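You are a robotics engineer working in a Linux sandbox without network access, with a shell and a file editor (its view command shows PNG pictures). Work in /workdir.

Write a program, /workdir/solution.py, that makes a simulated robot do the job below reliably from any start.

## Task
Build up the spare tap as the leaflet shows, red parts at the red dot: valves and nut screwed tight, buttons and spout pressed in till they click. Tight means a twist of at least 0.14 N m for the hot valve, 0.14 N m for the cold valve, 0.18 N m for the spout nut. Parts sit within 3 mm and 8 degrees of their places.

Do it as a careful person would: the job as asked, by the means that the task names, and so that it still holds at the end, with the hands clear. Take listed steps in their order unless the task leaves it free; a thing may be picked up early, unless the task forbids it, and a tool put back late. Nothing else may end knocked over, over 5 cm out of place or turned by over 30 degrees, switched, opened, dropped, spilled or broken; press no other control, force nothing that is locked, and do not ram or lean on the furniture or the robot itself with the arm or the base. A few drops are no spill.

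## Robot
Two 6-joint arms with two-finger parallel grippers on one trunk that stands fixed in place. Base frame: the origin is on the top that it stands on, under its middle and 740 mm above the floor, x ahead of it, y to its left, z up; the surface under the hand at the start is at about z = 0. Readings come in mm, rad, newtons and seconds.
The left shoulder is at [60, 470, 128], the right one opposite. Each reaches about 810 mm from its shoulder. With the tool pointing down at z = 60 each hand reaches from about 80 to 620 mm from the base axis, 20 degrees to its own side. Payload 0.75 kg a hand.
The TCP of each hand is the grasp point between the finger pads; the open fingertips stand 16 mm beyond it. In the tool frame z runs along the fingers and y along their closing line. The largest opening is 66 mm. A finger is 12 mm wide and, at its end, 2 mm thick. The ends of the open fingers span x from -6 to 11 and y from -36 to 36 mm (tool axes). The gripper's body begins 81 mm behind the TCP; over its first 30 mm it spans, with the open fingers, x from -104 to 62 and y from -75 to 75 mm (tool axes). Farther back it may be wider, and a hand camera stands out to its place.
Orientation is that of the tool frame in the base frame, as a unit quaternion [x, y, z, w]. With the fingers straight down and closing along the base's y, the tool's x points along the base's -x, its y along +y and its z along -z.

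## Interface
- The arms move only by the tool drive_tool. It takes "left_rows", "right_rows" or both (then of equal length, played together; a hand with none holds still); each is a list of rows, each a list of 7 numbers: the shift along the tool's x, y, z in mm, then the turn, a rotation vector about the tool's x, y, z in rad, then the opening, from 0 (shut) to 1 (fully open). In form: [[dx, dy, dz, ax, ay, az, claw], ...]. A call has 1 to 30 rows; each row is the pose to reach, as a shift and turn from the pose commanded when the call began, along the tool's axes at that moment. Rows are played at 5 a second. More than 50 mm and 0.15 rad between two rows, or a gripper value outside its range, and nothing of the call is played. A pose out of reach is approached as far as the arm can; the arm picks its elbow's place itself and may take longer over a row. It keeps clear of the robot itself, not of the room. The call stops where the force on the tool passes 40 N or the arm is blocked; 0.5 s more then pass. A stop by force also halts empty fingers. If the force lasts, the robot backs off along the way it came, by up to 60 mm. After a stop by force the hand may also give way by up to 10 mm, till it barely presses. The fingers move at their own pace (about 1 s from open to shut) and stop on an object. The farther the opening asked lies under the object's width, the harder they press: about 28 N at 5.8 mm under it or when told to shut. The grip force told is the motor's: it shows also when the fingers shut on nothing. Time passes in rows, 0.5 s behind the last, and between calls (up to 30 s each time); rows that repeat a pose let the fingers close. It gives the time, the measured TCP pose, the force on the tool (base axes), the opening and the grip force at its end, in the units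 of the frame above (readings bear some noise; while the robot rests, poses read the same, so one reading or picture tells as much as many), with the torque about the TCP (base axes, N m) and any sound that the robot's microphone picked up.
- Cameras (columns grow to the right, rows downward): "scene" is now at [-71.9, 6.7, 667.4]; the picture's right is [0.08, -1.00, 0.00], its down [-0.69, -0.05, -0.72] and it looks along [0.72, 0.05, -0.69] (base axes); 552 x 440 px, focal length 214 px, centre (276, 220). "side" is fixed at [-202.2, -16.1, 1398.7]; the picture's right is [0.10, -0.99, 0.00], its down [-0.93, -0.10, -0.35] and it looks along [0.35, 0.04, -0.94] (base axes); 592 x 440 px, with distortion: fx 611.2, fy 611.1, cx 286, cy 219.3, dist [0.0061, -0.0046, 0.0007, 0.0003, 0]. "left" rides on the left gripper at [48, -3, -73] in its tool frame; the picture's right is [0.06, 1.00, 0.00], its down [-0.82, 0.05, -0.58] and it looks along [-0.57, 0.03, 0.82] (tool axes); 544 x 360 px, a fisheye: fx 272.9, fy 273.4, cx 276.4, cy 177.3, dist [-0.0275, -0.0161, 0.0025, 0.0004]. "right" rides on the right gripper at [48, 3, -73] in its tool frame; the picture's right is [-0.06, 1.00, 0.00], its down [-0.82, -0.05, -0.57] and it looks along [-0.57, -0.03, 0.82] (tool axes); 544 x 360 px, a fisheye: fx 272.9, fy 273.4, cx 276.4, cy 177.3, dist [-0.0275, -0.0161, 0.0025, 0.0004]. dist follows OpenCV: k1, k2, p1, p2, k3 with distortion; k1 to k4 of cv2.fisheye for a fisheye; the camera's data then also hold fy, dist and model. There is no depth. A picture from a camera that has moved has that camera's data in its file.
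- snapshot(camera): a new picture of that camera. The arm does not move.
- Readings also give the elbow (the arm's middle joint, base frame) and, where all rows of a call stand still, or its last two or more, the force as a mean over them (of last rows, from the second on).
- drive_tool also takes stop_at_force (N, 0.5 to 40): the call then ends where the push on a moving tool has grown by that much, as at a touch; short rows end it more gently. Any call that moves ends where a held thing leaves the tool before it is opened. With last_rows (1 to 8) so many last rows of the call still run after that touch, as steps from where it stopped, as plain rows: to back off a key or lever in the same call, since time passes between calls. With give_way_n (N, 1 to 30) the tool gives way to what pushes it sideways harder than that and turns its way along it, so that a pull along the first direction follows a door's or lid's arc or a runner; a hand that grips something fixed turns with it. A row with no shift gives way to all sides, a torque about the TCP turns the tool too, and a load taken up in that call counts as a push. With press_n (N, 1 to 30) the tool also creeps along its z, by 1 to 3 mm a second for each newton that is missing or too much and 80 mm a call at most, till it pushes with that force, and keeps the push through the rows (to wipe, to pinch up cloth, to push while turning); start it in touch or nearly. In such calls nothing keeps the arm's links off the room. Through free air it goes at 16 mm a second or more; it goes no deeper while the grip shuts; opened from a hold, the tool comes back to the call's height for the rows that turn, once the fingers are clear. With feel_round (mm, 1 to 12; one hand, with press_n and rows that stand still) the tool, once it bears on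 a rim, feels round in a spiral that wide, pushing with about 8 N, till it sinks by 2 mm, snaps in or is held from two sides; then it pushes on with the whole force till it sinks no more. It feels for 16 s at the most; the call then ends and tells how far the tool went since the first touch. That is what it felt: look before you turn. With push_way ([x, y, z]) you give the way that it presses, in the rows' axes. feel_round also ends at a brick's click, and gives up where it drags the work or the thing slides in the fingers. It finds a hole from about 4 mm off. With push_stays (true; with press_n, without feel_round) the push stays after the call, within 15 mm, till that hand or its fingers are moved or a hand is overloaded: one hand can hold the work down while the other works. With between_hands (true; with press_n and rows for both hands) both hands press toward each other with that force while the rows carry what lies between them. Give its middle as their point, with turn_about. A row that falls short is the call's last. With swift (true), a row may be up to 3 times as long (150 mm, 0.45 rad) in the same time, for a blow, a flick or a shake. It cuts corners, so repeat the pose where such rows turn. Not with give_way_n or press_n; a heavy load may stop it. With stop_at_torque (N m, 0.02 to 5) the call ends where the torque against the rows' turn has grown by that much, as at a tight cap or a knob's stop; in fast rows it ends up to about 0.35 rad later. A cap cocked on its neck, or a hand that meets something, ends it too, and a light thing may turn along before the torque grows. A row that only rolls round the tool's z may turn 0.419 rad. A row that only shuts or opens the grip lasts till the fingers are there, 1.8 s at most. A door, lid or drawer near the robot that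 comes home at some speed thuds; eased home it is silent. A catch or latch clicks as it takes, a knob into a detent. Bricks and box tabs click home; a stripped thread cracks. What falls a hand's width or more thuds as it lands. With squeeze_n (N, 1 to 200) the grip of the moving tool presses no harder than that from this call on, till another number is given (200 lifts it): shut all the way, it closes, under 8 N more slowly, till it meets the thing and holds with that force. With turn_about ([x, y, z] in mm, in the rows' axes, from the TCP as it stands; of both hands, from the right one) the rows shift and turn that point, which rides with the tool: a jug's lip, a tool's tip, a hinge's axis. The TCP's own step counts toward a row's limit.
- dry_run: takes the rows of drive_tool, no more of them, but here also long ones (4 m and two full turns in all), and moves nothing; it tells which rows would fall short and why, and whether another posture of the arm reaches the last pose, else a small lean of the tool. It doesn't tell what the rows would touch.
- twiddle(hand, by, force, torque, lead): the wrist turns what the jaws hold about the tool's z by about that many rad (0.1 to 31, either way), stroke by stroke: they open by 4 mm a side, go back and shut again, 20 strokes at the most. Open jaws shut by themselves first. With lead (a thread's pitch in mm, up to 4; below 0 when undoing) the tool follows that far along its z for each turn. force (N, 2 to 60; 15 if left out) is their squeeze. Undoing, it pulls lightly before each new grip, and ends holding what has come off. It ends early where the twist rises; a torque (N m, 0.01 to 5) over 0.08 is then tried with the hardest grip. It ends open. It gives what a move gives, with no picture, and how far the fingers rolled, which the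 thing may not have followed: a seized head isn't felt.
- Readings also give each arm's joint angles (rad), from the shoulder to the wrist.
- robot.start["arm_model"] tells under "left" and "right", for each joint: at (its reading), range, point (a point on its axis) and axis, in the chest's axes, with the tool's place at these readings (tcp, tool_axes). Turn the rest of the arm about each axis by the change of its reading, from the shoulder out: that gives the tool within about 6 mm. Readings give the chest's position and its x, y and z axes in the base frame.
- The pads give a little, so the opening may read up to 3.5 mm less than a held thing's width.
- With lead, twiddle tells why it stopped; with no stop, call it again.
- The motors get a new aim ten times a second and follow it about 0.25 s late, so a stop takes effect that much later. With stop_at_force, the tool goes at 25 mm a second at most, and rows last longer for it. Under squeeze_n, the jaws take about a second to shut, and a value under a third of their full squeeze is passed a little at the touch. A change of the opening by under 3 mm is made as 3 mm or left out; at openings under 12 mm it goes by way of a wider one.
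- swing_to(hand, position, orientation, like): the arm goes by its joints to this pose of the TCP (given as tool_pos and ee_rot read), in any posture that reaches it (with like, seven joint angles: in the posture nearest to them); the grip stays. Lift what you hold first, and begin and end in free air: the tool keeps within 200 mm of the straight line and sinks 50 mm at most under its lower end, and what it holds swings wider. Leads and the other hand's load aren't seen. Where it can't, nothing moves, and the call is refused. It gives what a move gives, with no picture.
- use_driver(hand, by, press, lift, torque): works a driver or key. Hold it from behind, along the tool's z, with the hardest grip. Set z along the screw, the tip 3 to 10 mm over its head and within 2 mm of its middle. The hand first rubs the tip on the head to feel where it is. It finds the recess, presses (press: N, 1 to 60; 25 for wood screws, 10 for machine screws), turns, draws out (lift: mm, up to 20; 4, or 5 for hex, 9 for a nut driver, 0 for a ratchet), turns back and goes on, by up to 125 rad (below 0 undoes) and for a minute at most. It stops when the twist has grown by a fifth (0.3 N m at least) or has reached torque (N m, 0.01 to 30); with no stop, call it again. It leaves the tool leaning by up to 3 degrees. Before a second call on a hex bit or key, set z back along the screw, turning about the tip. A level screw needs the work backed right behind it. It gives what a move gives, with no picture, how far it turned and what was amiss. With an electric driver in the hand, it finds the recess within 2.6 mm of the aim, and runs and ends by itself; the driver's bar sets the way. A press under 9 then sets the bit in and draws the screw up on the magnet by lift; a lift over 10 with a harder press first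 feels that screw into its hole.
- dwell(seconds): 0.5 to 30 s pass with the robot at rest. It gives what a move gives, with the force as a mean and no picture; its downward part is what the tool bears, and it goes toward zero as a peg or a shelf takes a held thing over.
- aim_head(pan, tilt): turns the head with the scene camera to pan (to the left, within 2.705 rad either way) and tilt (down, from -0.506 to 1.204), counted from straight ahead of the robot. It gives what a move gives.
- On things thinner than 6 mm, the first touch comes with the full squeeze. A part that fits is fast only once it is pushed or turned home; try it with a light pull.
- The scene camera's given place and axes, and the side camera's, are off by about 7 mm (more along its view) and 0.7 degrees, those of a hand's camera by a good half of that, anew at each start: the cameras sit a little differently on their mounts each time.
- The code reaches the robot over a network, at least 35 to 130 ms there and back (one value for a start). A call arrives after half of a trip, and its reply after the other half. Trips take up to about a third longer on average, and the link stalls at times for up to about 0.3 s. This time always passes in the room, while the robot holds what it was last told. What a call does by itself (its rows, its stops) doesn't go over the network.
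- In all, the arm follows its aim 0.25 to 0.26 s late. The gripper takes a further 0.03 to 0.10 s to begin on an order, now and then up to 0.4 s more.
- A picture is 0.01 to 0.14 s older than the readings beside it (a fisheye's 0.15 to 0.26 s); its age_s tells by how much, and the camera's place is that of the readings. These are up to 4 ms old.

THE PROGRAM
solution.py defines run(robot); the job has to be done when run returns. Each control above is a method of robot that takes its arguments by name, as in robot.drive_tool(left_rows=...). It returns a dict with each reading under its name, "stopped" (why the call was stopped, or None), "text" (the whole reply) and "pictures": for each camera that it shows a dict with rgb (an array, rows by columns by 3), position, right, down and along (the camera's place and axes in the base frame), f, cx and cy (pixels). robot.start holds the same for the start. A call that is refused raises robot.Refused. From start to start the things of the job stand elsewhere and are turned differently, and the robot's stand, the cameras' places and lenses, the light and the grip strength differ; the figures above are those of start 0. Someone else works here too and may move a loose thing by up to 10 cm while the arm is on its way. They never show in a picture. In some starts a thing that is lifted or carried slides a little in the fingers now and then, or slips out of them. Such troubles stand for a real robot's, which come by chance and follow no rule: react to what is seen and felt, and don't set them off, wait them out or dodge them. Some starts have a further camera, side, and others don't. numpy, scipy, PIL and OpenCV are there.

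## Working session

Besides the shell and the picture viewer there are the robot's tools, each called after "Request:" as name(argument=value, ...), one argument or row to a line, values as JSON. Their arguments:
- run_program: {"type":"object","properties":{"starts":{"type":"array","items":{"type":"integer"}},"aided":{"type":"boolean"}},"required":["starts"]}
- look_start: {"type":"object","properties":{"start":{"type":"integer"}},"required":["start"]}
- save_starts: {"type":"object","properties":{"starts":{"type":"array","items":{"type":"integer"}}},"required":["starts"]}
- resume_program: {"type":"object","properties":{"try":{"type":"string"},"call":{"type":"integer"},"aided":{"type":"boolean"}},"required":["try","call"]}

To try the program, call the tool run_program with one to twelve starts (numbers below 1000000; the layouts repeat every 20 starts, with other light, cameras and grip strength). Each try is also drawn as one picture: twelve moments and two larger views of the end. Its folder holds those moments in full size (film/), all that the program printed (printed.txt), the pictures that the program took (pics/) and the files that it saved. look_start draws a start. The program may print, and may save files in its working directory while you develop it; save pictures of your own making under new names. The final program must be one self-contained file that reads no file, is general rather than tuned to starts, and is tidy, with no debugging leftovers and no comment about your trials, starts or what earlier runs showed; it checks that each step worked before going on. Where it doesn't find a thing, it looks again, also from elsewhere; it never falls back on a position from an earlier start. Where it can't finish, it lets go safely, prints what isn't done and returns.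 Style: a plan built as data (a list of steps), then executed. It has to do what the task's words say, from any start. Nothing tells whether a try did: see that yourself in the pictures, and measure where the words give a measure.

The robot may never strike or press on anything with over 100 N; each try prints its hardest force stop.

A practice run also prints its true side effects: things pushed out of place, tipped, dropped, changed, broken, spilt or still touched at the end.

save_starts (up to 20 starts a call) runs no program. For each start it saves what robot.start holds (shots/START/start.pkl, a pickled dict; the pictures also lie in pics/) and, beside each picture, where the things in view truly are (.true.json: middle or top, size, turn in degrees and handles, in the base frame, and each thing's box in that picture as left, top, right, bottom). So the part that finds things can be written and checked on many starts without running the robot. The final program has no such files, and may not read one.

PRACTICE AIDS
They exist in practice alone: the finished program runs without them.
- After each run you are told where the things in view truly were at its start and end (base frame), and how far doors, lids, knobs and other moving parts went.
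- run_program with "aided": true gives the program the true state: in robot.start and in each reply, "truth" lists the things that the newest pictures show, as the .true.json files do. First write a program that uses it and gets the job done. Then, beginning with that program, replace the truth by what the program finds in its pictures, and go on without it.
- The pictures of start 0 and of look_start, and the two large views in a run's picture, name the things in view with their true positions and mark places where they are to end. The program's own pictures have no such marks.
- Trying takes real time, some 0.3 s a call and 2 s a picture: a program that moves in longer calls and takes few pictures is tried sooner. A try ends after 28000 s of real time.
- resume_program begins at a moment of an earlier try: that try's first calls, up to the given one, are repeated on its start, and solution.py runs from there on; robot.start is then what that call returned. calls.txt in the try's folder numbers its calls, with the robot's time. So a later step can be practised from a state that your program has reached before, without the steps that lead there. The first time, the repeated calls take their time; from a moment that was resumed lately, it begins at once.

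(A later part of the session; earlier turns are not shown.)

```bash
cd /workdir && wc -l src/*.py dev/*.py && cat src/h_skills.py src/y_plan.py
```

```text
   263 src/a_geometry.py
   159 src/b_picture.py
    94 src/c_kit.py
   329 src/d_arm.py
   127 src/e_bench.py
    70 src/f_room.py
   361 src/h_skills.py
    25 src/y_plan.py
    49 dev/acc.py
     8 dev/acc2.py
    39 dev/base0.py
   108 dev/devfoot.py
    15 dev/fing0.py
    17 dev/fing1.py
    25 dev/fing2.py
    73 dev/fing3.py
    17 dev/fr0.py
    25 dev/fr1.py
    39 dev/geo.py
    13 dev/hand0.py
    13 dev/hand1.py
    30 dev/kin0.py
    23 dev/kin1.py
    58 dev/kit0.py
   103 dev/kit1.py
    41 dev/lib.py
    26 dev/mont.py
    22 dev/off.py
    23 dev/ov0.py
    16 dev/plan0.py
    14 dev/plan1.py
    16 dev/plot.py
    19 dev/q0.py
    33 dev/sp0.py
    23 dev/stiff.py
    10 dev/stiff2.py
    18 dev/t.py
    15 dev/trl.py
    13 dev/vl.py
    32 dev/x1.py
    18 dev/x10.py
    24 dev/x11.py
    31 dev/x12.py
    13 dev/x13.py
     8 dev/x14.py
    17 dev/x15.py
    26 dev/x16.py
    34 dev/x17.py
    17 dev/x18.py
    13 dev/x19.py
    21 dev/x2.py
    18 dev/x3.py
    22 dev/x4.py
    30 dev/x5.py
    28 dev/x6.py
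     9 dev/x7.py
    37 dev/x8.py
    38 dev/x9.py
    33 dev/y1.py
  2841 total


# ---------------------------------------------------------------------------
# Handling the parts
# ---------------------------------------------------------------------------

# How a part is held: the fingertips' height over its foot, the width that the jaws read, their
# squeeze, and the place of its axis along the tool's x.
Hold = namedtuple("Hold", "tip width squeeze offset", defaults=(200, 2.4))
HOLDS = {
    "jumper": Hold(26, 6.5), "washer": Hold(-0.5, 28), "valve": Hold(29, 19.5, offset=1.2), "seal": Hold(-0.3, 24.5, 5),
    "nut": Hold(5, 35, 14, 1.2), "shroud": Hold(18, 37), "head": Hold(4, 23.3, offset=3.2), "button": Hold(2.5, 16.6),
    "spout": Hold(100, 15.5)}

# How a part goes in, as heights of its foot over the body's: what it has to clear, the stages
# on its way down, and where it ends.
Fit = namedtuple("Fit", "top stages seat")
FITS = {
    "jumper": Fit(58, (51.5, 43, 36), 36), "washer": Fit(71, (59.6,), 56), "valve": Fit(71, (66.5, 55), 48.3),
    "seal": Fit(64, (65,), 62.5), "nut": Fit(66, (58.5,), 53), "shroud": Fit(117.5, (79, 69, 58), 58),
    "head": Fit(117.5, (112.5, 103, 92), 92), "button": Fit(117.5, (112.5,), 111),
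    "spout": Fit(71.5, (66.5, 57, 47, 36.5), 34.8)}
RINGS = ("washer", "seal")

# A thread's pitch, the hold for the last twist, that twist in N m, and the most that it grows by in a rad.
Thread = namedtuple("Thread", "pitch hold twist stiffness")
THREADS = {"valve": Thread(1.75, Hold(15.5, 24, offset=1.2), 0.23, 2),
           "nut": Thread(1.5, Hold(5, 35, offset=1.2), 0.3, 7)}

# A grip: the tool's pose in the part's frame, and from where in that frame the hand comes.
Grip = namedtuple("Grip", "tool approach hold")
SLID = spread([2.5, 0.3, 2.5], [1, 6, 1])
YAWS = np.radians(np.arange(0, 360, 15))


def grip_from_above(kind, yaw, hold=None, lean=0.0):
    hold = hold or HOLDS[kind]
    top = max(apply(solid.frame, solid.skin())[:, 2].max() for solid in SHAPES[kind])
    tool = pose((hold.tip + 6) * Z, rot(yaw * Z) @ rot(lean * Y) @ DOWN) @ pose([-hold.offset, 0, 6 - TIP])
    return Grip(tool, Z * max(top - hold.tip + 14, 30), hold)


def carrying_grips(kind):
    if kind == "spout":
        tool = pose(HOLDS[kind].tip * Z, rot(np.pi * Z) @ rot(-np.radians(20) * Y) @ DOWN) @ pose([-2, 0, -5])
        return [Grip(tool, 45 * X, HOLDS[kind])]
    leans = (0, 0.3) if kind in ("jumper", "shroud", "button") else (0,)
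    return [grip_from_above(kind, yaw, lean=lean) for lean in leans for yaw in (YAWS[3::6] if kind == "head" else YAWS)]


def side_grips(bend, lean):
    """Grips on the spout from either side, with the fingers closing in its plane, at an angle along its bend."""
    outward, downward = np.array([np.cos(bend), 0, np.sin(bend)]), np.array([np.sin(bend), 0, -np.cos(bend)])
    middle = SPOUT_BEND * (outward - X) + Z * (SPOUT_STEM if bend else HOLDS["spout"].tip + 5)
    grips = []
    for side in (1, -1):
        pointing = np.cos(lean) * downward + np.sin(lean) * side * Y
        axes = np.c_[np.cross(-side * outward, pointing), -side * outward, pointing]
        grips.append(Grip(pose(middle, axes) @ pose([-2, 0, -5]), -45 * side * Y, HOLDS["spout"]))
    return grips


class Fitter:
    def __init__(self, robot):
        self.bench = Bench(robot)
        self.arm = None
        self.parts = {}
        self.done = set()
        self.chance = np.random.default_rng(1)

    # -- getting about

    def room(self, arm=None, but=None):
        return Room(self.bench.things, arm or self.arm, but)

    def travel(self, goal):
        if self.arm.adrift:
            self.arm.anchor()
        held = any(thing.holder is self.arm for thing in self.bench.things)
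        self.arm.follow(self.room().route(goal, self.arm.width if held else self.arm.opening))

    def park(self):
        side = np.sign(self.arm.linkage.points[0, 1])
        self.travel(self.bench.calibration.stand() @ pose([200, 340 * side, 230], rot(-0.7 * side * Z) @ DOWN))

    def use(self, arm):
        if self.arm not in (None, arm):
            self.park()
        self.arm = arm

    def watch(self, part, least=FAIR_MATCH):
        """Looks, and makes sure that the part is where it is thought to be."""
        self.bench.look(self.arm)
        if part.match < least:
            raise Lost(part)

    def spot(self, port, height=0.0, yaw=0.0):
        return self.bench.body.place @ pose([0, port, height], rot(yaw * Z))

    # -- taking and letting go

    def best_spot(self, arm, part, port, in_hand):
        """The part's yaw at which the hand has most room to put it in, and the cost of that."""
        fit, room = FITS[part.kind], self.room(arm, but=part)
        yaws = {"head": YAWS[::6], "spout": YAWS[15:20]}.get(part.kind, YAWS)
        costs = [room.awkwardness([self.spot(port, height, yaw) @ inverse(in_hand) for height in (fit.top + 10, fit.stages[-1])],
                                  HOLDS[part.kind].width + 9) for yaw in yaws]
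        return yaws[np.argmin(costs)], min(costs)

    def best_grip(self, arm, part, grips):
        room = self.room(arm, but=part)
        costs = [room.awkwardness([part.place @ pose(share * grip.approach) @ grip.tool for share in (0, 0.5, 1, 1.5)],
                                  grip.hold.width + 20) for grip in grips]
        return grips[np.argmin(costs)], min(costs)

    def close_on(self, part, grip, within=1.0):
        """Brings the open fingers from near by to their grip, and shuts them."""
        arm, hold = self.arm, grip.hold
        pads = np.array([hold.offset, 0, TIP - 4])
        if np.linalg.norm(arm.miss(part.place @ grip.tool, pads)[:3]) > 5:
            arm.move(part.place @ pose(8 * unit(grip.approach)) @ grip.tool, part.place @ grip.tool, pace=8)
            self.watch(part, FAINT_MATCH)
        arm.trim(part.place @ grip.tool, pads, within, leeway=1.0)
        arm.jaws(0, squeeze_n=hold.squeeze)
        if abs(arm.width - hold.width) > 3:
            raise Setback(f"the fingers closed to {arm.width:.0f} mm, not on the {part.kind}")

    def take(self, part, grip):
        self.arm.opening = grip.hold.width + 20
        self.travel(part.place @ pose(grip.approach) @ grip.tool)
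        part.doubt = part.doubt + spread([1, 1, 0.2], [0.2, 0.2, 2])
        self.watch(part)
        self.close_on(part, grip)

    def lift(self, part):
        part.hand_to(self.arm, spread([0.7, 0.3, 0.5], [1, 2, 1]))
        part.place[:3, 3] -= Y * apply(part.place, HOLDS[part.kind].tip * Z)[1]
        self.arm.move(raised(self.arm.tool(), 50 if part.kind == "spout" else 30), pace=10)
        self.watch(part)

    def fetch(self, part, port):
        """Picks the part up with the arm that has the easier work."""
        choices = []
        for arm in self.bench.arms.values():
            grip, cost = self.best_grip(arm, part, carrying_grips(part.kind))
            if cost < np.inf:
                choices.append((cost + self.best_spot(arm, part, port, inverse(grip.tool))[1], arm, grip))
        cost, arm, grip = min(choices, key=lambda choice: choice[0], default=(np.inf, None, None))
        if cost == np.inf:
            raise Setback(f"no hand reaches the {part.kind}")
        self.use(arm)
        self.take(part, grip)
        self.lift(part)

    def let_go(self, part, away):
        """Opens the fingers a little and draws them away by this step."""
        if part.holder:
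            part.hand_to(None, part.doubt)
        self.arm.release(self.arm.width + 9)
        self.arm.move(pose(away) @ self.arm.tool(), pace=12)

    def back_off(self, part):
        """After a setback: keeps what is still held, lets go of anything else, and raises the hand."""
        arm = self.arm
        if part.holder and abs(arm.width - HOLDS[part.kind].width) > 3:
            part.hand_to(None, part.doubt)
        arm.release(0 if part.holder else arm.width + 9)
        arm.move(self.room().above(arm.tool(), max(CROSSING, arm.tool()[2, 3] + 10)), pace=12)

    # -- putting in

    def misfit(self, part, port, height):
        """How far the part's foot is beside and above a height in a port, in mm, and its tilt in degrees."""
        place = inverse(self.spot(port, height)) @ part.where()
        return np.hypot(*place[:2, 3]), place[2, 3], np.degrees(angle_between(place[:3, 2], Z))

    def peck_down(self, part, port, yaw, height, last):
        """Sets the held part down, lifts it and sets it down a little elsewhere, till its foot gets to this height."""
        def arrived():
            beside, above, _ = self.misfit(part, port, height)
            return above < 1.8 and (beside < 0.7 or part.kind not in RINGS)

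        for attempt in range(12):
            foot = part.place[:3, 3]
            step = self.arm.miss(self.spot(port, height - 1, yaw) @ inverse(part.place), foot)
            if attempt:
                step *= [0.6, 0.6, 0, 0.3, 0.3, 0.3]
                step[2] = -1.2 * (self.misfit(part, port, height)[1] > 1.3 and self.arm.force[2] < 6)
                step[:2] += self.chance.normal(size=2) * 0.12 * attempt * (part.kind not in RINGS)
            self.arm.peck(step, foot)
            if arrived() and not last and self.arm.force[2] < 6:
                return
            if arrived() or attempt % 3 == 2 or self.arm.force[2] > 6 and part.kind not in RINGS:
                self.bench.look(self.arm)
                if arrived():
                    return
        raise Setback(f"the {part.kind} doesn't go in")

    def put_in(self, part, port):
        """Fetches the part and brings it down into its port. It is still held at the end."""
        if not part.holder:
            self.fetch(part, port)
        fit = FITS[part.kind]
        yaw, _ = self.best_spot(self.arm, part, port, part.place)
        self.travel(self.spot(port, fit.top + 14, yaw) @ inverse(part.place))
        part.doubt = part.doubt + SLID
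        self.watch(part)
        over = min(fit.stages[0] + 11, fit.top + 7)
        self.arm.move(*[self.spot(port, height, yaw) @ inverse(part.place) for height in (fit.top + 7, over)], pace=10)
        self.bench.look(self.arm)
        for height in fit.stages:
            self.peck_down(part, port, yaw, height, last=height == fit.stages[-1])

    def check(self, part, port, height):
        """Looks whether the part sits in its port."""
        ring = part.kind in RINGS
        part.place = self.spot(port, height, heading((inverse(self.spot(port)) @ part.place)[:3, 0]))
        part.doubt = spread([1, 1, 0.1 if ring else 1.5], [0.5, 0.5, 1] if ring else [1.5, 1.5, 12])
        self.watch(part, FAINT_MATCH)
        beside, above, tilt = self.misfit(part, port, height)
        if beside > (1.3 if ring else 2.2) or above > 2.2 or tilt > 5:
            raise Setback(f"the {part.kind} sits {beside:.1f} mm beside and {above:.1f} mm above its place")

    def lay_in(self, part, port):
        self.put_in(part, port)
        self.let_go(part, grip_from_above(part.kind, 0).approach)
        fit = FITS[part.kind]
        self.check(part, port, fit.seat if part.kind in RINGS else fit.stages[-1])

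    # -- screwing

    def free_rolls(self, part, opening):
        """How far the open hand can roll back and on from where it is, in rad."""
        room, tool, reach = self.room(but=part), self.arm.tool(), []
        least = min(room.gaps(tool, opening).min(), 4) - 1
        for way in (-1, 1):
            angles = np.arange(0, 2.85 - way * self.arm.rolled(), 0.1)
            tight = [room.gaps(tool @ pose(axes=rot(way * angle * Z)), opening).min() < least for angle in angles]
            reach.append(way * 0.1 * max(np.argmax(tight + [True]) - 1, 0))
        return reach

    def regrip(self, part, port, hold, most):
        """Lets go of a screwed part, rolls back and takes it again. Tells the twist that the wrist's friction shows."""
        arm = self.arm
        arm.release(max(hold.width, arm.width) + 12)
        arm.roll(max(self.free_rolls(part, arm.width)[0], -most))
        friction = abs(arm.twist())
        part.place = self.spot(port, (inverse(self.spot(port)) @ part.place)[2, 3], heading(part.place[:3, 0]))
        part.doubt = spread([0.3, 0.3, 1.0], [0.3, 0.3, 20])
        self.watch(part, FAINT_MATCH)
        yaw = heading((inverse(part.place) @ arm.tool())[:3, 1]) - np.pi / 2
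        self.close_on(part, grip_from_above(part.kind, yaw, hold), 0.8)
        return friction

    def tighten(self, part, port):
        """Twists on in small steps. Tells whether the part came tight."""
        thread, arm = THREADS[part.kind], self.arm
        goal = thread.twist + self.regrip(part, port, thread.hold, most=1.5)
        end = arm.rolled() + min(self.free_rolls(part, arm.width)[1], 1.5)
        for _ in range(40):
            if arm.twist() >= goal or arm.rolled() > end:
                break
            arm.roll((goal + 0.06 - max(arm.twist(), 0)) / thread.stiffness)
        return arm.twist() >= goal

    def screw_in(self, part, port):
        thread, fit = THREADS[part.kind], FITS[part.kind]
        beside, above, _ = self.misfit(part, port, fit.stages[-1])
        if part.holder or beside > 2.5 or above > 2.5:
            self.put_in(part, port)
            part.hand_to(None, part.doubt)
        else:
            self.take(part, self.best_grip(self.arm, part, carrying_grips(part.kind))[0])
        arm, friction = self.arm, 0.05
        for _ in range(16):
            start, angle = arm.rolled(), self.free_rolls(part, arm.width)[1]
            stopped = arm.roll(angle, angle * thread.pitch / (2 * np.pi), rate=0.25, stop_at_torque=0.12)
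            turned = arm.rolled() - start
            part.place = part.place @ pose(-Z * turned * thread.pitch / (2 * np.pi), rot(-turned * Z))
            if (stopped or arm.twist() > friction + 0.11) and self.tighten(part, port):
                break
            friction = self.regrip(part, port, HOLDS[part.kind], most=6)
        else:
            raise Setback(f"the {part.kind} doesn't come tight")
        self.let_go(part, grip_from_above(part.kind, 0, thread.hold).approach)
        self.check(part, port, fit.seat)

    # -- pressing

    def press(self, point):
        """Presses down harder and harder with a point of the tool's frame. Tells whether something clicked."""
        arm = self.arm
        heard, start = len(arm.sounds), apply(arm.tool(), point)
        for force in np.arange(4, 36, 1.5):
            arm.bear(force * Z, point)
            if len(arm.sounds) > heard or np.linalg.norm(apply(arm.tool(), point) - start) > 9:
                break
        for share in (0.5, 0.1, 0):
            arm.bear(share * force * Z, point)
        return len(arm.sounds) > heard

    def press_button(self, part, port):
        fit = FITS[part.kind]
        beside, above, _ = self.misfit(part, port, fit.stages[-1])
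        if part.holder or beside > 2.5 or above > 2.5:
            self.lay_in(part, port)
        arm, tips = self.arm, np.array([3.2, 0, TIP])
        top = part.place @ pose(part.skin[:, 2].max() * Z)
        goal = pose(top[:3, 3], rot(Z * heading(-arm.tool()[:3, 0])) @ DOWN) @ pose(-tips)
        arm.jaws(0, squeeze_n=200)
        arm.move(raised(goal, 8), pace=8)
        arm.trim(raised(goal, 8), tips, 1.0, 3)
        arm.peck(arm.miss(raised(goal, -2), tips), tips)
        clicked = self.press(tips)
        arm.move(raised(arm.tool(), 25), pace=12)
        arm.jaws(40)
        if not clicked:
            raise Setback("the button doesn't click")
        self.check(part, port, fit.seat)

    # -- the spout

    def view_spout(self, part, port):
        """Looks at the standing spout from a little way off, and tells by how much it has to be turned."""
        self.travel(self.spot(port) @ pose([-110, -130 if self.arm.side == "right" else 130, 150],
                                           rot(Z * (0.8 if self.arm.side == "right" else -0.8)) @ rot(-0.5 * Y) @ DOWN))
        part.place = self.spot(port, FITS["spout"].stages[-1], heading((inverse(self.spot(port)) @ part.place)[:3, 0]))
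        part.doubt = spread([0.3, 0.3, 1.5], [0.4, 0.4, 10])
        self.watch(part)
        return -heading((inverse(self.spot(port)) @ part.place)[:3, 0])

    def fit_spout(self, part, port):
        fit = FITS[part.kind]
        beside, above, _ = self.misfit(part, port, fit.stages[-1])
        if part.holder or beside > 2.5 or above > 2.5:
            self.put_in(part, port)
            self.let_go(part, part.where()[:3, :3] @ carrying_grips("spout")[0].approach)
        for _ in range(5):
            turn = self.view_spout(part, port)
            if abs(turn) < np.radians(3):
                break
            grip = side_grips(0, np.radians(40))[self.arm.side == "left"]
            self.take(part, grip)
            self.arm.move(*[part.place @ pose(axes=rot(angle * Z)) @ grip.tool for angle in np.linspace(0, turn, 12)[1:]])
            part.place = part.place @ pose(axes=rot(turn * Z))
            self.let_go(part, part.place[:3, :3] @ grip.approach)
        else:
            raise Setback("the spout doesn't turn to the front")
        grip = side_grips(np.radians(45), np.radians(60))[self.arm.side == "left"]
        self.take(part, grip)
        clicked = self.press(apply(inverse(grip.tool), grip.tool[2, 3] * Z))
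        self.let_go(part, part.place[:3, :3] @ grip.approach)
        if not clicked:
            raise Setback("the spout doesn't click")
        self.view_spout(part, port)


class Lost(Setback):
    def __init__(self, part):
        super().__init__(f"the {part.kind} isn't where it was")
        self.part = part


# ---------------------------------------------------------------------------
# The plan
# ---------------------------------------------------------------------------

HOT, MIDDLE, COLD = PORT_Y, 0.0, -PORT_Y
Step = namedtuple("Step", "text skill kind port colour", defaults=(None,))
PLAN = [
    Step("jumper into the hot port", Fitter.lay_in, "jumper", HOT),
    Step("jumper into the cold port", Fitter.lay_in, "jumper", COLD),
    Step("washer onto the cold port", Fitter.lay_in, "washer", COLD),
    Step("washer onto the hot port", Fitter.lay_in, "washer", HOT),
    Step("hot valve screwed tight", Fitter.screw_in, "valve", HOT, "red"),
    Step("cold valve screwed tight", Fitter.screw_in, "valve", COLD, "blue"),
    Step("seal onto the middle port", Fitter.lay_in, "seal", MIDDLE),
    Step("spout nut screwed tight", Fitter.screw_in, "nut", MIDDLE),
    Step("shroud over the cold valve", Fitter.lay_in, "shroud", COLD),
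    Step("shroud over the hot valve", Fitter.lay_in, "shroud", HOT),
    Step("cross head onto the hot valve", Fitter.lay_in, "head", HOT),
    Step("cross head onto the cold valve", Fitter.lay_in, "head", COLD),
    Step("blue button pressed in", Fitter.press_button, "button", COLD, "blue"),
    Step("red button pressed in", Fitter.press_button, "button", HOT, "red"),
    Step("spout pressed in", Fitter.fit_spout, "spout", MIDDLE),
]
```

```bash
cd /workdir && cat src/a_geometry.py src/b_picture.py
```

```text
from collections import namedtuple

import cv2
import numpy as np
from scipy.linalg import block_diag
from scipy.ndimage import gaussian_filter1d, maximum_filter
from scipy.spatial import ConvexHull, cKDTree
from scipy.spatial.transform import Rotation

# ---------------------------------------------------------------------------
# Poses: 4 x 4 matrices, in mm
# ---------------------------------------------------------------------------

X, Y, Z = np.eye(3)


def rot(vector):
    return cv2.Rodrigues(np.array(vector, float))[0]


def rotvec(matrix):
    return Rotation.from_matrix(matrix[:3, :3]).as_rotvec()


def pose(place=(0, 0, 0), axes=None):
    result = np.eye(4)
    result[:3, 3] = place
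    if axes is not None:
        result[:3, :3] = axes[:3, :3]
    return result


def inverse(p):
    return pose(-p[:3, :3].T @ p[:3, 3], p[:3, :3].T)


def apply(p, points):
    return np.asarray(points, float) @ p[:3, :3].T + p[:3, 3]


def unit(v):
    return v / (np.linalg.norm(v, axis=-1, keepdims=True) + 1e-12)


def nudge(step, about):
    """The motion that turns by step[3:] about a point and then shifts by step[:3]."""
    turn = rot(step[3:])
    return pose(about + step[:3] - turn @ about, turn)


def step_to(start, end):
    """The shift and the turn that lead from one pose to another."""
    return np.r_[end[:3, 3] - start[:3, 3], rotvec(end[:3, :3] @ start[:3, :3].T)]


def stepped(start, step):
    return nudge(step, start[:3, 3]) @ start


def turning(frame):
    """The matrix that takes a step from a frame's axes to those around it."""
    return block_diag(frame[:3, :3], frame[:3, :3])


def raised(p, height):
    return pose(height * Z) @ p


def turn_onto(a, b):
    """The least rotation that takes the direction a to the direction b."""
    axis = np.cross(a, b)
    return rot(unit(axis) * np.arctan2(np.linalg.norm(axis), a @ b))


def along(place, direction):
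    """A pose at a place with its z axis in a direction."""
    return pose(place, turn_onto(Z, unit(np.array(direction, float))))


def angle_between(a, b):
    return float(np.arctan2(np.linalg.norm(np.cross(a, b)), a @ b))


def wrap(angle, period=2 * np.pi):
    return (angle + period / 2) % period - period / 2


def heading(direction):
    return float(np.arctan2(direction[1], direction[0]))


# ---------------------------------------------------------------------------
# Solids: each tells the edges that it shows to an eye, and what it hides
# ---------------------------------------------------------------------------

def line_samples(a, b, outward, eye, spacing):
    """Rows of (point, tangent, outward) along a straight edge, about evenly spread for the eye."""
    count = int(np.clip(angle_between(a - eye, b - eye) / spacing, 1, 60))
    share = ((np.arange(count) + 0.5) / count)[:, None]
    near, far = np.linalg.norm(a - eye), np.linalg.norm(b - eye)
    share = share * near / (share * near + (1 - share) * far)
    return np.hstack([a + share * (b - a), np.tile(np.r_[unit(b - a), outward], (count, 1))])


class Turned:
    """A solid of revolution about its z axis.

    The profile is a list of (radius, height), running up the outside and down the inside;
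    a third number marks a corner that shows as a rim.
    """

    def __init__(self, profile, frame=None, outline=True):
        self.frame = np.eye(4) if frame is None else frame
        self.outline = outline
        self.corners = np.array([corner[:2] for corner in profile], float)
        self.rims = [i for i, corner in enumerate(profile) if len(corner) > 2]
        run = np.roll(self.corners, -1, 0) - self.corners
        self.normals = unit(np.c_[run[:, 1], -run[:, 0]])
        low, high = self.corners[:, 1].min(), self.corners[:, 1].max()
        self.middle = np.array([0, 0, (low + high) / 2])
        self.size = np.hypot(self.corners[:, 0].max(), (high - low) / 2)

    def edges(self, eye, spacing):
        found = []
        for i in self.rims:
            r, z = self.corners[i]
            count = int(np.clip(2 * np.pi * r / np.linalg.norm(eye - z * Z) / spacing, 8, 96))
            a = np.arange(count) * 2 * np.pi / count
            radial = np.c_[np.cos(a), np.sin(a), np.zeros(count)]
            out = unit(self.normals[i] + self.normals[i - 1])
            found.append(np.hstack([r * radial + z * Z, np.cross(Z, radial), out[0] * radial + out[1] * Z]))
        if self.outline:
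            reach = np.hypot(eye[0], eye[1])
            for (r0, z0), (r1, z1), (nr, nz) in zip(self.corners, self.corners[1:], self.normals):
                if nr > 0.5 and abs(z1 - z0) > 1.9 and reach > 1e-6:
                    cosine = (nr * r0 + nz * (z0 - eye[2])) / (nr * reach)
                    for side in (-1, 1) if abs(cosine) < 0.95 else ():
                        a = heading(eye) + side * np.arccos(cosine)
                        radial = np.array([np.cos(a), np.sin(a), 0])
                        found.append(line_samples(r0 * radial + z0 * Z, r1 * radial + z1 * Z,
                                                  nr * radial + nz * Z, eye, spacing))
        return found

    def skin(self):
        rings = [np.linspace(a, b, int(np.linalg.norm(b - a) / 7) + 1, endpoint=False)
                 for a, b in zip(self.corners, np.roll(self.corners, -1, 0)) if max(a[0], b[0]) > 0]
        return np.array([(r * np.cos(a), r * np.sin(a), z) for r, z in np.concatenate(rings)
                         for a in np.linspace(0, 2 * np.pi, int(r) + 3, endpoint=False)])

    def hides(self, eye, points):
        run = eye - points
        r0, z0 = self.corners.T
        r1, z1 = np.roll(self.corners, -1, 0).T
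        z1 = np.where(abs(z1 - z0) < 1e-3, z0 + 1e-3, z1)
        slope = (r1 - r0) / (z1 - z0)
        start, growth = r0 + slope * (points[:, 2:] - z0), slope * run[:, 2:]
        a = (run[:, :2] ** 2).sum(1)[:, None] - growth ** 2
        b = (points[:, :2] * run[:, :2]).sum(1)[:, None] - start * growth
        c = (points[:, :2] ** 2).sum(1)[:, None] - start ** 2
        square = b * b - a * c
        root = np.sqrt(np.maximum(square, 0))
        hidden = np.zeros(len(points), bool)
        for sign in (-1, 1):
            t = (sign * root - b) / np.where(abs(a) < 1e-9, 1e-9, a)
            share = (points[:, 2:] + t * run[:, 2:] - z0) / (z1 - z0)
            hidden |= ((square > 0) & (t > 0) & (t < 1) & (share >= 0) & (share <= 1)).any(1)
        return hidden


class Ball:
    def __init__(self, middle, radius):
        self.frame, self.middle, self.size = pose(middle), np.zeros(3), radius

    def edges(self, eye, spacing):
        distance = np.linalg.norm(eye)
        a = np.arange(16) * np.pi / 8
        sine = min(self.size / distance, 1)
        axes = turn_onto(Z, eye / distance)
        radial = np.c_[np.cos(a), np.sin(a), np.zeros(16)]
        outward = radial * np.sqrt(1 - sine ** 2) + sine * Z
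        return [np.hstack([v @ axes.T for v in (self.size * outward, np.cross(Z, radial), outward)])]

    def skin(self):
        return self.size * np.array([X, Y, Z, -X, -Y, -Z])

    def hides(self, eye, points):
        way = unit(eye - points)
        depth = (points * way).sum(1)
        return (depth < 0) & ((points ** 2).sum(1) - depth ** 2 < self.size ** 2)


class Block:
    """A convex solid, given by its corners, and the pairs of points between which it shows edges."""

    def __init__(self, corners, lines=(), frame=None):
        self.frame = np.eye(4) if frame is None else frame
        self.corners = np.array(corners, float)
        self.planes = np.unique(ConvexHull(self.corners).equations.round(6), axis=0)
        self.middle = self.corners.mean(0)
        self.size = np.linalg.norm(self.corners - self.middle, axis=1).max()
        self.lines = []
        for a, b in np.array(lines, float).reshape(-1, 2, 3):
            touching = abs(self.planes @ np.r_[(a + b) / 2, 1]) < 1e-3
            self.lines.append((a, b, unit(self.planes[touching, :3].sum(0))))

    def edges(self, eye, spacing):
        return [line_samples(a, b, outward, eye, 2 * spacing) for a, b, outward in self.lines]

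    def skin(self):
        return np.concatenate([self.corners] + [np.linspace(a, b, int(np.linalg.norm(b - a) / 7) + 2) for a, b, _ in self.lines])

    def gaps(self, points):
        """About how far each point lies outside."""
        return (self.planes[:, :3] @ points.T + self.planes[:, 3:]).max(0)

    def hides(self, eye, points):
        outside = points @ self.planes[:, :3].T + self.planes[:, 3]
        rate = (eye - points) @ self.planes[:, :3].T
        t = -outside / np.where(abs(rate) < 1e-9, 1e-9, rate)
        enter = np.where(rate < 0, t, 0).max(1)
        leave = np.where(rate >= 0, t, 1).min(1)
        return np.maximum(enter, 0) < np.minimum(leave, 1)


def prism(outline, low, high, uprights=True):
    top = [(x, y, high) for x, y in outline]
    foot = [(x, y, low) for x, y in outline]
    return Block(top + foot, list(zip(top, top[1:] + top[:1])) + (list(zip(top, foot)) if uprights else []))


def box(x0, x1, y0, y1, low, high, uprights=True):
    return prism([(x0, y0), (x1, y0), (x1, y1), (x0, y1)], low, high, uprights)


def rod(a, b, radius, outline=True):
    a, b = np.array(a, float), np.array(b, float)
    length = np.linalg.norm(b - a)
    return Turned([(0, 0), (radius, 0), (radius, length), (0, length)], along(a, b - a), outline)


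def edges_of(solids, place, eye, spacing):
    """Rows of (point, tangent, outward) on the edges of solids that stand at a place."""
    found = [np.zeros((0, 3, 3))]
    for solid in solids:
        frame = place @ solid.frame
        for rows in solid.edges(apply(inverse(frame), eye), spacing):
            rows = rows.reshape(-1, 3, 3) @ frame[:3, :3].T
            rows[:, 0] += frame[:3, 3]
            found.append(rows)
    return np.concatenate(found)


def hidden_by(solids, place, eye, points):
    hidden = np.zeros(len(points), bool)
    sight = unit(points - eye)
    for solid in solids:
        frame = place @ solid.frame
        middle = apply(frame, solid.middle) - eye
        near = ~hidden & (middle @ middle - (sight @ middle) ** 2 < solid.size ** 2)
        if near.any():
            back = inverse(frame)
            hidden[near] = solid.hides(apply(back, eye), apply(back, points[near]))
    return hidden


# ---------------------------------------------------------------------------
# Pictures, and the fitting of edges to them
# ---------------------------------------------------------------------------

COLOUR_AXES = np.array([[1 / 3, 1 / 3, 1 / 3], [1.0, -1.0, 0.0], [0.35, 0.35, -0.7]], np.float32)
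STEP = 0.5  # px between the samples across an edge
SCATTER = np.random.default_rng(0).standard_normal((120000, 6))


class Picture:
    """A picture of a hand's fisheye camera. eye is the camera's pose; it starts as the robot tells it."""

    def __init__(self, shot):
        self.rgb = np.asarray(shot["rgb"])
        self.focal = np.array([shot["f"], shot["fy"]])
        self.centre = np.array([shot["cx"], shot["cy"]])
        self.bending = [*shot["dist"][::-1], 1]
        axes = np.array([shot["right"], shot["down"], shot["along"]], float).T
        self.eye = pose(shot["position"], Rotation.from_matrix(axes).as_matrix())
        self.smooth = cv2.GaussianBlur(self.rgb.astype(np.float32), (0, 0), 0.6)
        self.tone = np.log(self.smooth + 0.2 * np.median(self.smooth) + 5) @ COLOUR_AXES.T
        self.maps = {}

    def pixels(self, points):
        seen = (points - self.eye[:3, 3]) @ self.eye[:3, :3]
        off = np.hypot(seen[..., :1], seen[..., 1:2]) + 1e-9
        angle = np.arctan2(off, seen[..., 2:])
        bent = angle * np.polyval(self.bending, np.minimum(angle, 1.3) ** 2)
        return seen[..., :2] * (bent / off) * self.focal + self.centre

    def rays(self, pixels):
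        flat = (np.asarray(pixels, float) - self.centre) / self.focal
        angle = off = np.linalg.norm(flat, axis=-1, keepdims=True) + 1e-9
        for _ in range(8):
            angle = off / np.polyval(self.bending, np.minimum(angle, 1.3) ** 2)
        return np.concatenate([flat * np.sin(angle) / off, np.cos(angle)], -1) @ self.eye[:3, :3].T

    def inside(self, pixels, margin=3):
        u, v = pixels[..., 0], pixels[..., 1]
        height, width = self.rgb.shape[:2]
        return ((u >= margin) & (u < width - 1 - margin) & (v >= margin) & (v < height - 1 - margin)
                & (np.hypot(u - self.centre[0], v - self.centre[1]) < 0.93 * self.focal[0]))

    def edge_maps(self, blur):
        """For each of eight directions across an edge, how strong such an edge is near each pixel."""
        if blur not in self.maps:
            gx, gy = (cv2.Sobel(self.tone, cv2.CV_32F, *d, scale=1 / 8) for d in ((1, 0), (0, 1)))
            slope = [np.linalg.norm(float(np.cos(a)) * gx + float(np.sin(a)) * gy, axis=-1)
                     for a in np.arange(8) * np.pi / 8]
            maps = []
            for k in range(8):
                own = np.maximum(slope[k] - 1.3 * slope[k - 4] - 0.006, 0)
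                near = cv2.GaussianBlur(own / (own + 0.04), (0, 0), blur)
                maps.append(near - cv2.GaussianBlur(near, (0, 0), 4 * blur))
            self.maps[blur] = np.array(maps) * (1 + blur)
        return self.maps[blur]

    def sample(self, pixels, image=None):
        pixels = np.asarray(pixels, np.float32)
        return cv2.remap(self.tone if image is None else image, pixels[..., 0], pixels[..., 1],
                         cv2.INTER_LINEAR, borderMode=cv2.BORDER_REPLICATE)


def in_sight(picture, points, scenery):
    """Which points are in the picture and not hidden by the scenery's pairs of solids and place."""
    seen = picture.inside(picture.pixels(points))
    for solids, place in scenery:
        seen[seen] = ~hidden_by(solids, place, picture.eye[:3, 3], points[seen])
    return seen


def visible_edges(picture, solids, place, scenery, spacing=0.012):
    rows = edges_of(solids, place, picture.eye[:3, 3], spacing)
    return rows[in_sight(picture, rows[:, 0] + 0.25 * rows[:, 2], [(solids, place), *scenery])]


def pixel_rates(picture, points, about):
    """How far each point goes in the picture for each of the six parts of a small motion about a place."""
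    ways = [np.broadcast_to(axis, points.shape) for axis in (X, Y, Z)]
    ways += [np.cross(axis, points - about) for axis in (X, Y, Z)]
    return (picture.pixels(points + 1e-4 * np.array(ways)) - picture.pixels(points)).transpose(1, 2, 0) / 1e-4


class Edges:
    """Edge samples in a picture: how strong an edge the picture has at each offset across them."""

    def __init__(self, picture, rows, reach, image=None):
        self.picture, self.points = picture, rows[:, 0]
        self.at = picture.pixels(self.points)
        lengthwise = unit(picture.pixels(self.points + 0.05 * rows[:, 1]) - self.at)
        self.across = lengthwise[:, ::-1] * [1, -1]
        self.offsets = np.arange(-reach, reach + STEP / 2, STEP)
        spots = self.at[:, None] + np.r_[-reach - STEP, self.offsets, reach + STEP][:, None] * self.across[:, None]
        tone = sum(picture.sample(spots + k * lengthwise[:, None], image) for k in (-1.2, 0, 1.2)) / 3
        slope = np.linalg.norm(tone[:, 2:] - tone[:, :-2], axis=-1) / (2 * STEP)
        strength = slope / (slope + 0.06)
        peak = np.maximum(strength - gaussian_filter1d(strength, 2.5 / STEP, axis=1, mode="nearest"), 0)
        self.strength = peak / (peak + 0.12)

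    def rates(self, about, chosen=slice(None)):
        return (pixel_rates(self.picture, self.points[chosen], about) * self.across[chosen, :, None]).sum(1)

    def match(self, shifts):
        """How much stronger an edge each sample meets after its shift than it would by chance."""
        weight = np.exp(-0.5 * ((self.offsets - shifts[:, None]) / 0.7) ** 2)
        return (self.strength * weight).sum(1) / (0.7 / STEP * np.sqrt(2 * np.pi)) - self.strength.mean(1)

    def pull(self, shifts, width):
        """Where the edges near these shifts lie, and how much each of them counts."""
        weight = self.strength ** 2 * np.exp(-0.5 * ((self.offsets - shifts[:, None]) / width) ** 2)
        mass = weight.sum(1)
        return (weight @ self.offsets + 1e-9 * shifts) / (mass + 1e-9), mass / (mass + 0.25)


def settle(edges, rates, prior, expected, widths):
    """The small motion that lays the samples on the picture's edges, and its information matrix.

    prior is the information matrix of the expected motion; widths is the narrowing reach of the pull.
    """
    step = np.zeros(len(prior))
    for width in widths:
        for _ in range(4):
            aims, weight = edges.pull(rates @ step, width)
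            weighted = rates.T * weight / (2.0 * width) ** 2
            known = weighted @ rates + prior
            step = np.linalg.solve(known, weighted @ aims + prior @ expected)
    return step, known


def sweep(picture, rows, about, steps, blur):
    """How well the edge samples lie on the picture's edges after each of many motions."""
    points = rows[:, 0]
    way = picture.pixels(points + 0.05 * rows[:, 1]) - picture.pixels(points)
    kind = np.round(np.arctan2(-way[:, 0], way[:, 1]) / np.pi * 8).astype(int) % 8
    maps = picture.edge_maps(blur)
    scores = []
    for part in np.array_split(steps, 1 + len(steps) * len(points) // 100000):
        turns = Rotation.from_rotvec(part[:, 3:]).as_matrix()
        pixels = picture.pixels((points - about) @ turns.transpose(0, 2, 1) + about + part[:, None, :3])
        u, v = np.clip(np.round(pixels).astype(int), 0, np.array(maps.shape[:0:-1]) - 1).transpose(2, 0, 1)
        scores.append((maps[kind, v, u] * picture.inside(pixels)).mean(1))
    return np.concatenate(scores)


def search(picture, rows, about, doubt):
    """The motion, out of those with the covariance doubt, that lays the samples best on the edges."""
    root = np.linalg.cholesky(doubt)
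    blurred = np.sqrt(((pixel_rates(picture, rows[:, 0], about) @ root) ** 2).sum((1, 2)).mean())
    best, reach = np.zeros((1, 6)), 1.3
    while blurred * reach > 1.5:
        blur = 3 if blurred * reach > 12 else 2 if blurred * reach > 5 else 1
        count = int(np.clip(25 * (blurred * reach) ** 2, 800, len(SCATTER)))
        tried = np.resize(best, (count, 6)) + reach * SCATTER[:count]
        scores = sweep(picture, rows[::1 + len(rows) // 200], about, tried @ root.T, blur)
        scores *= np.exp(-0.008 * (tried ** 2).sum(1))
        best, reach = tried[np.argsort(-scores)[:count // 150]], 0.35 * reach
    return root @ best[0]
```

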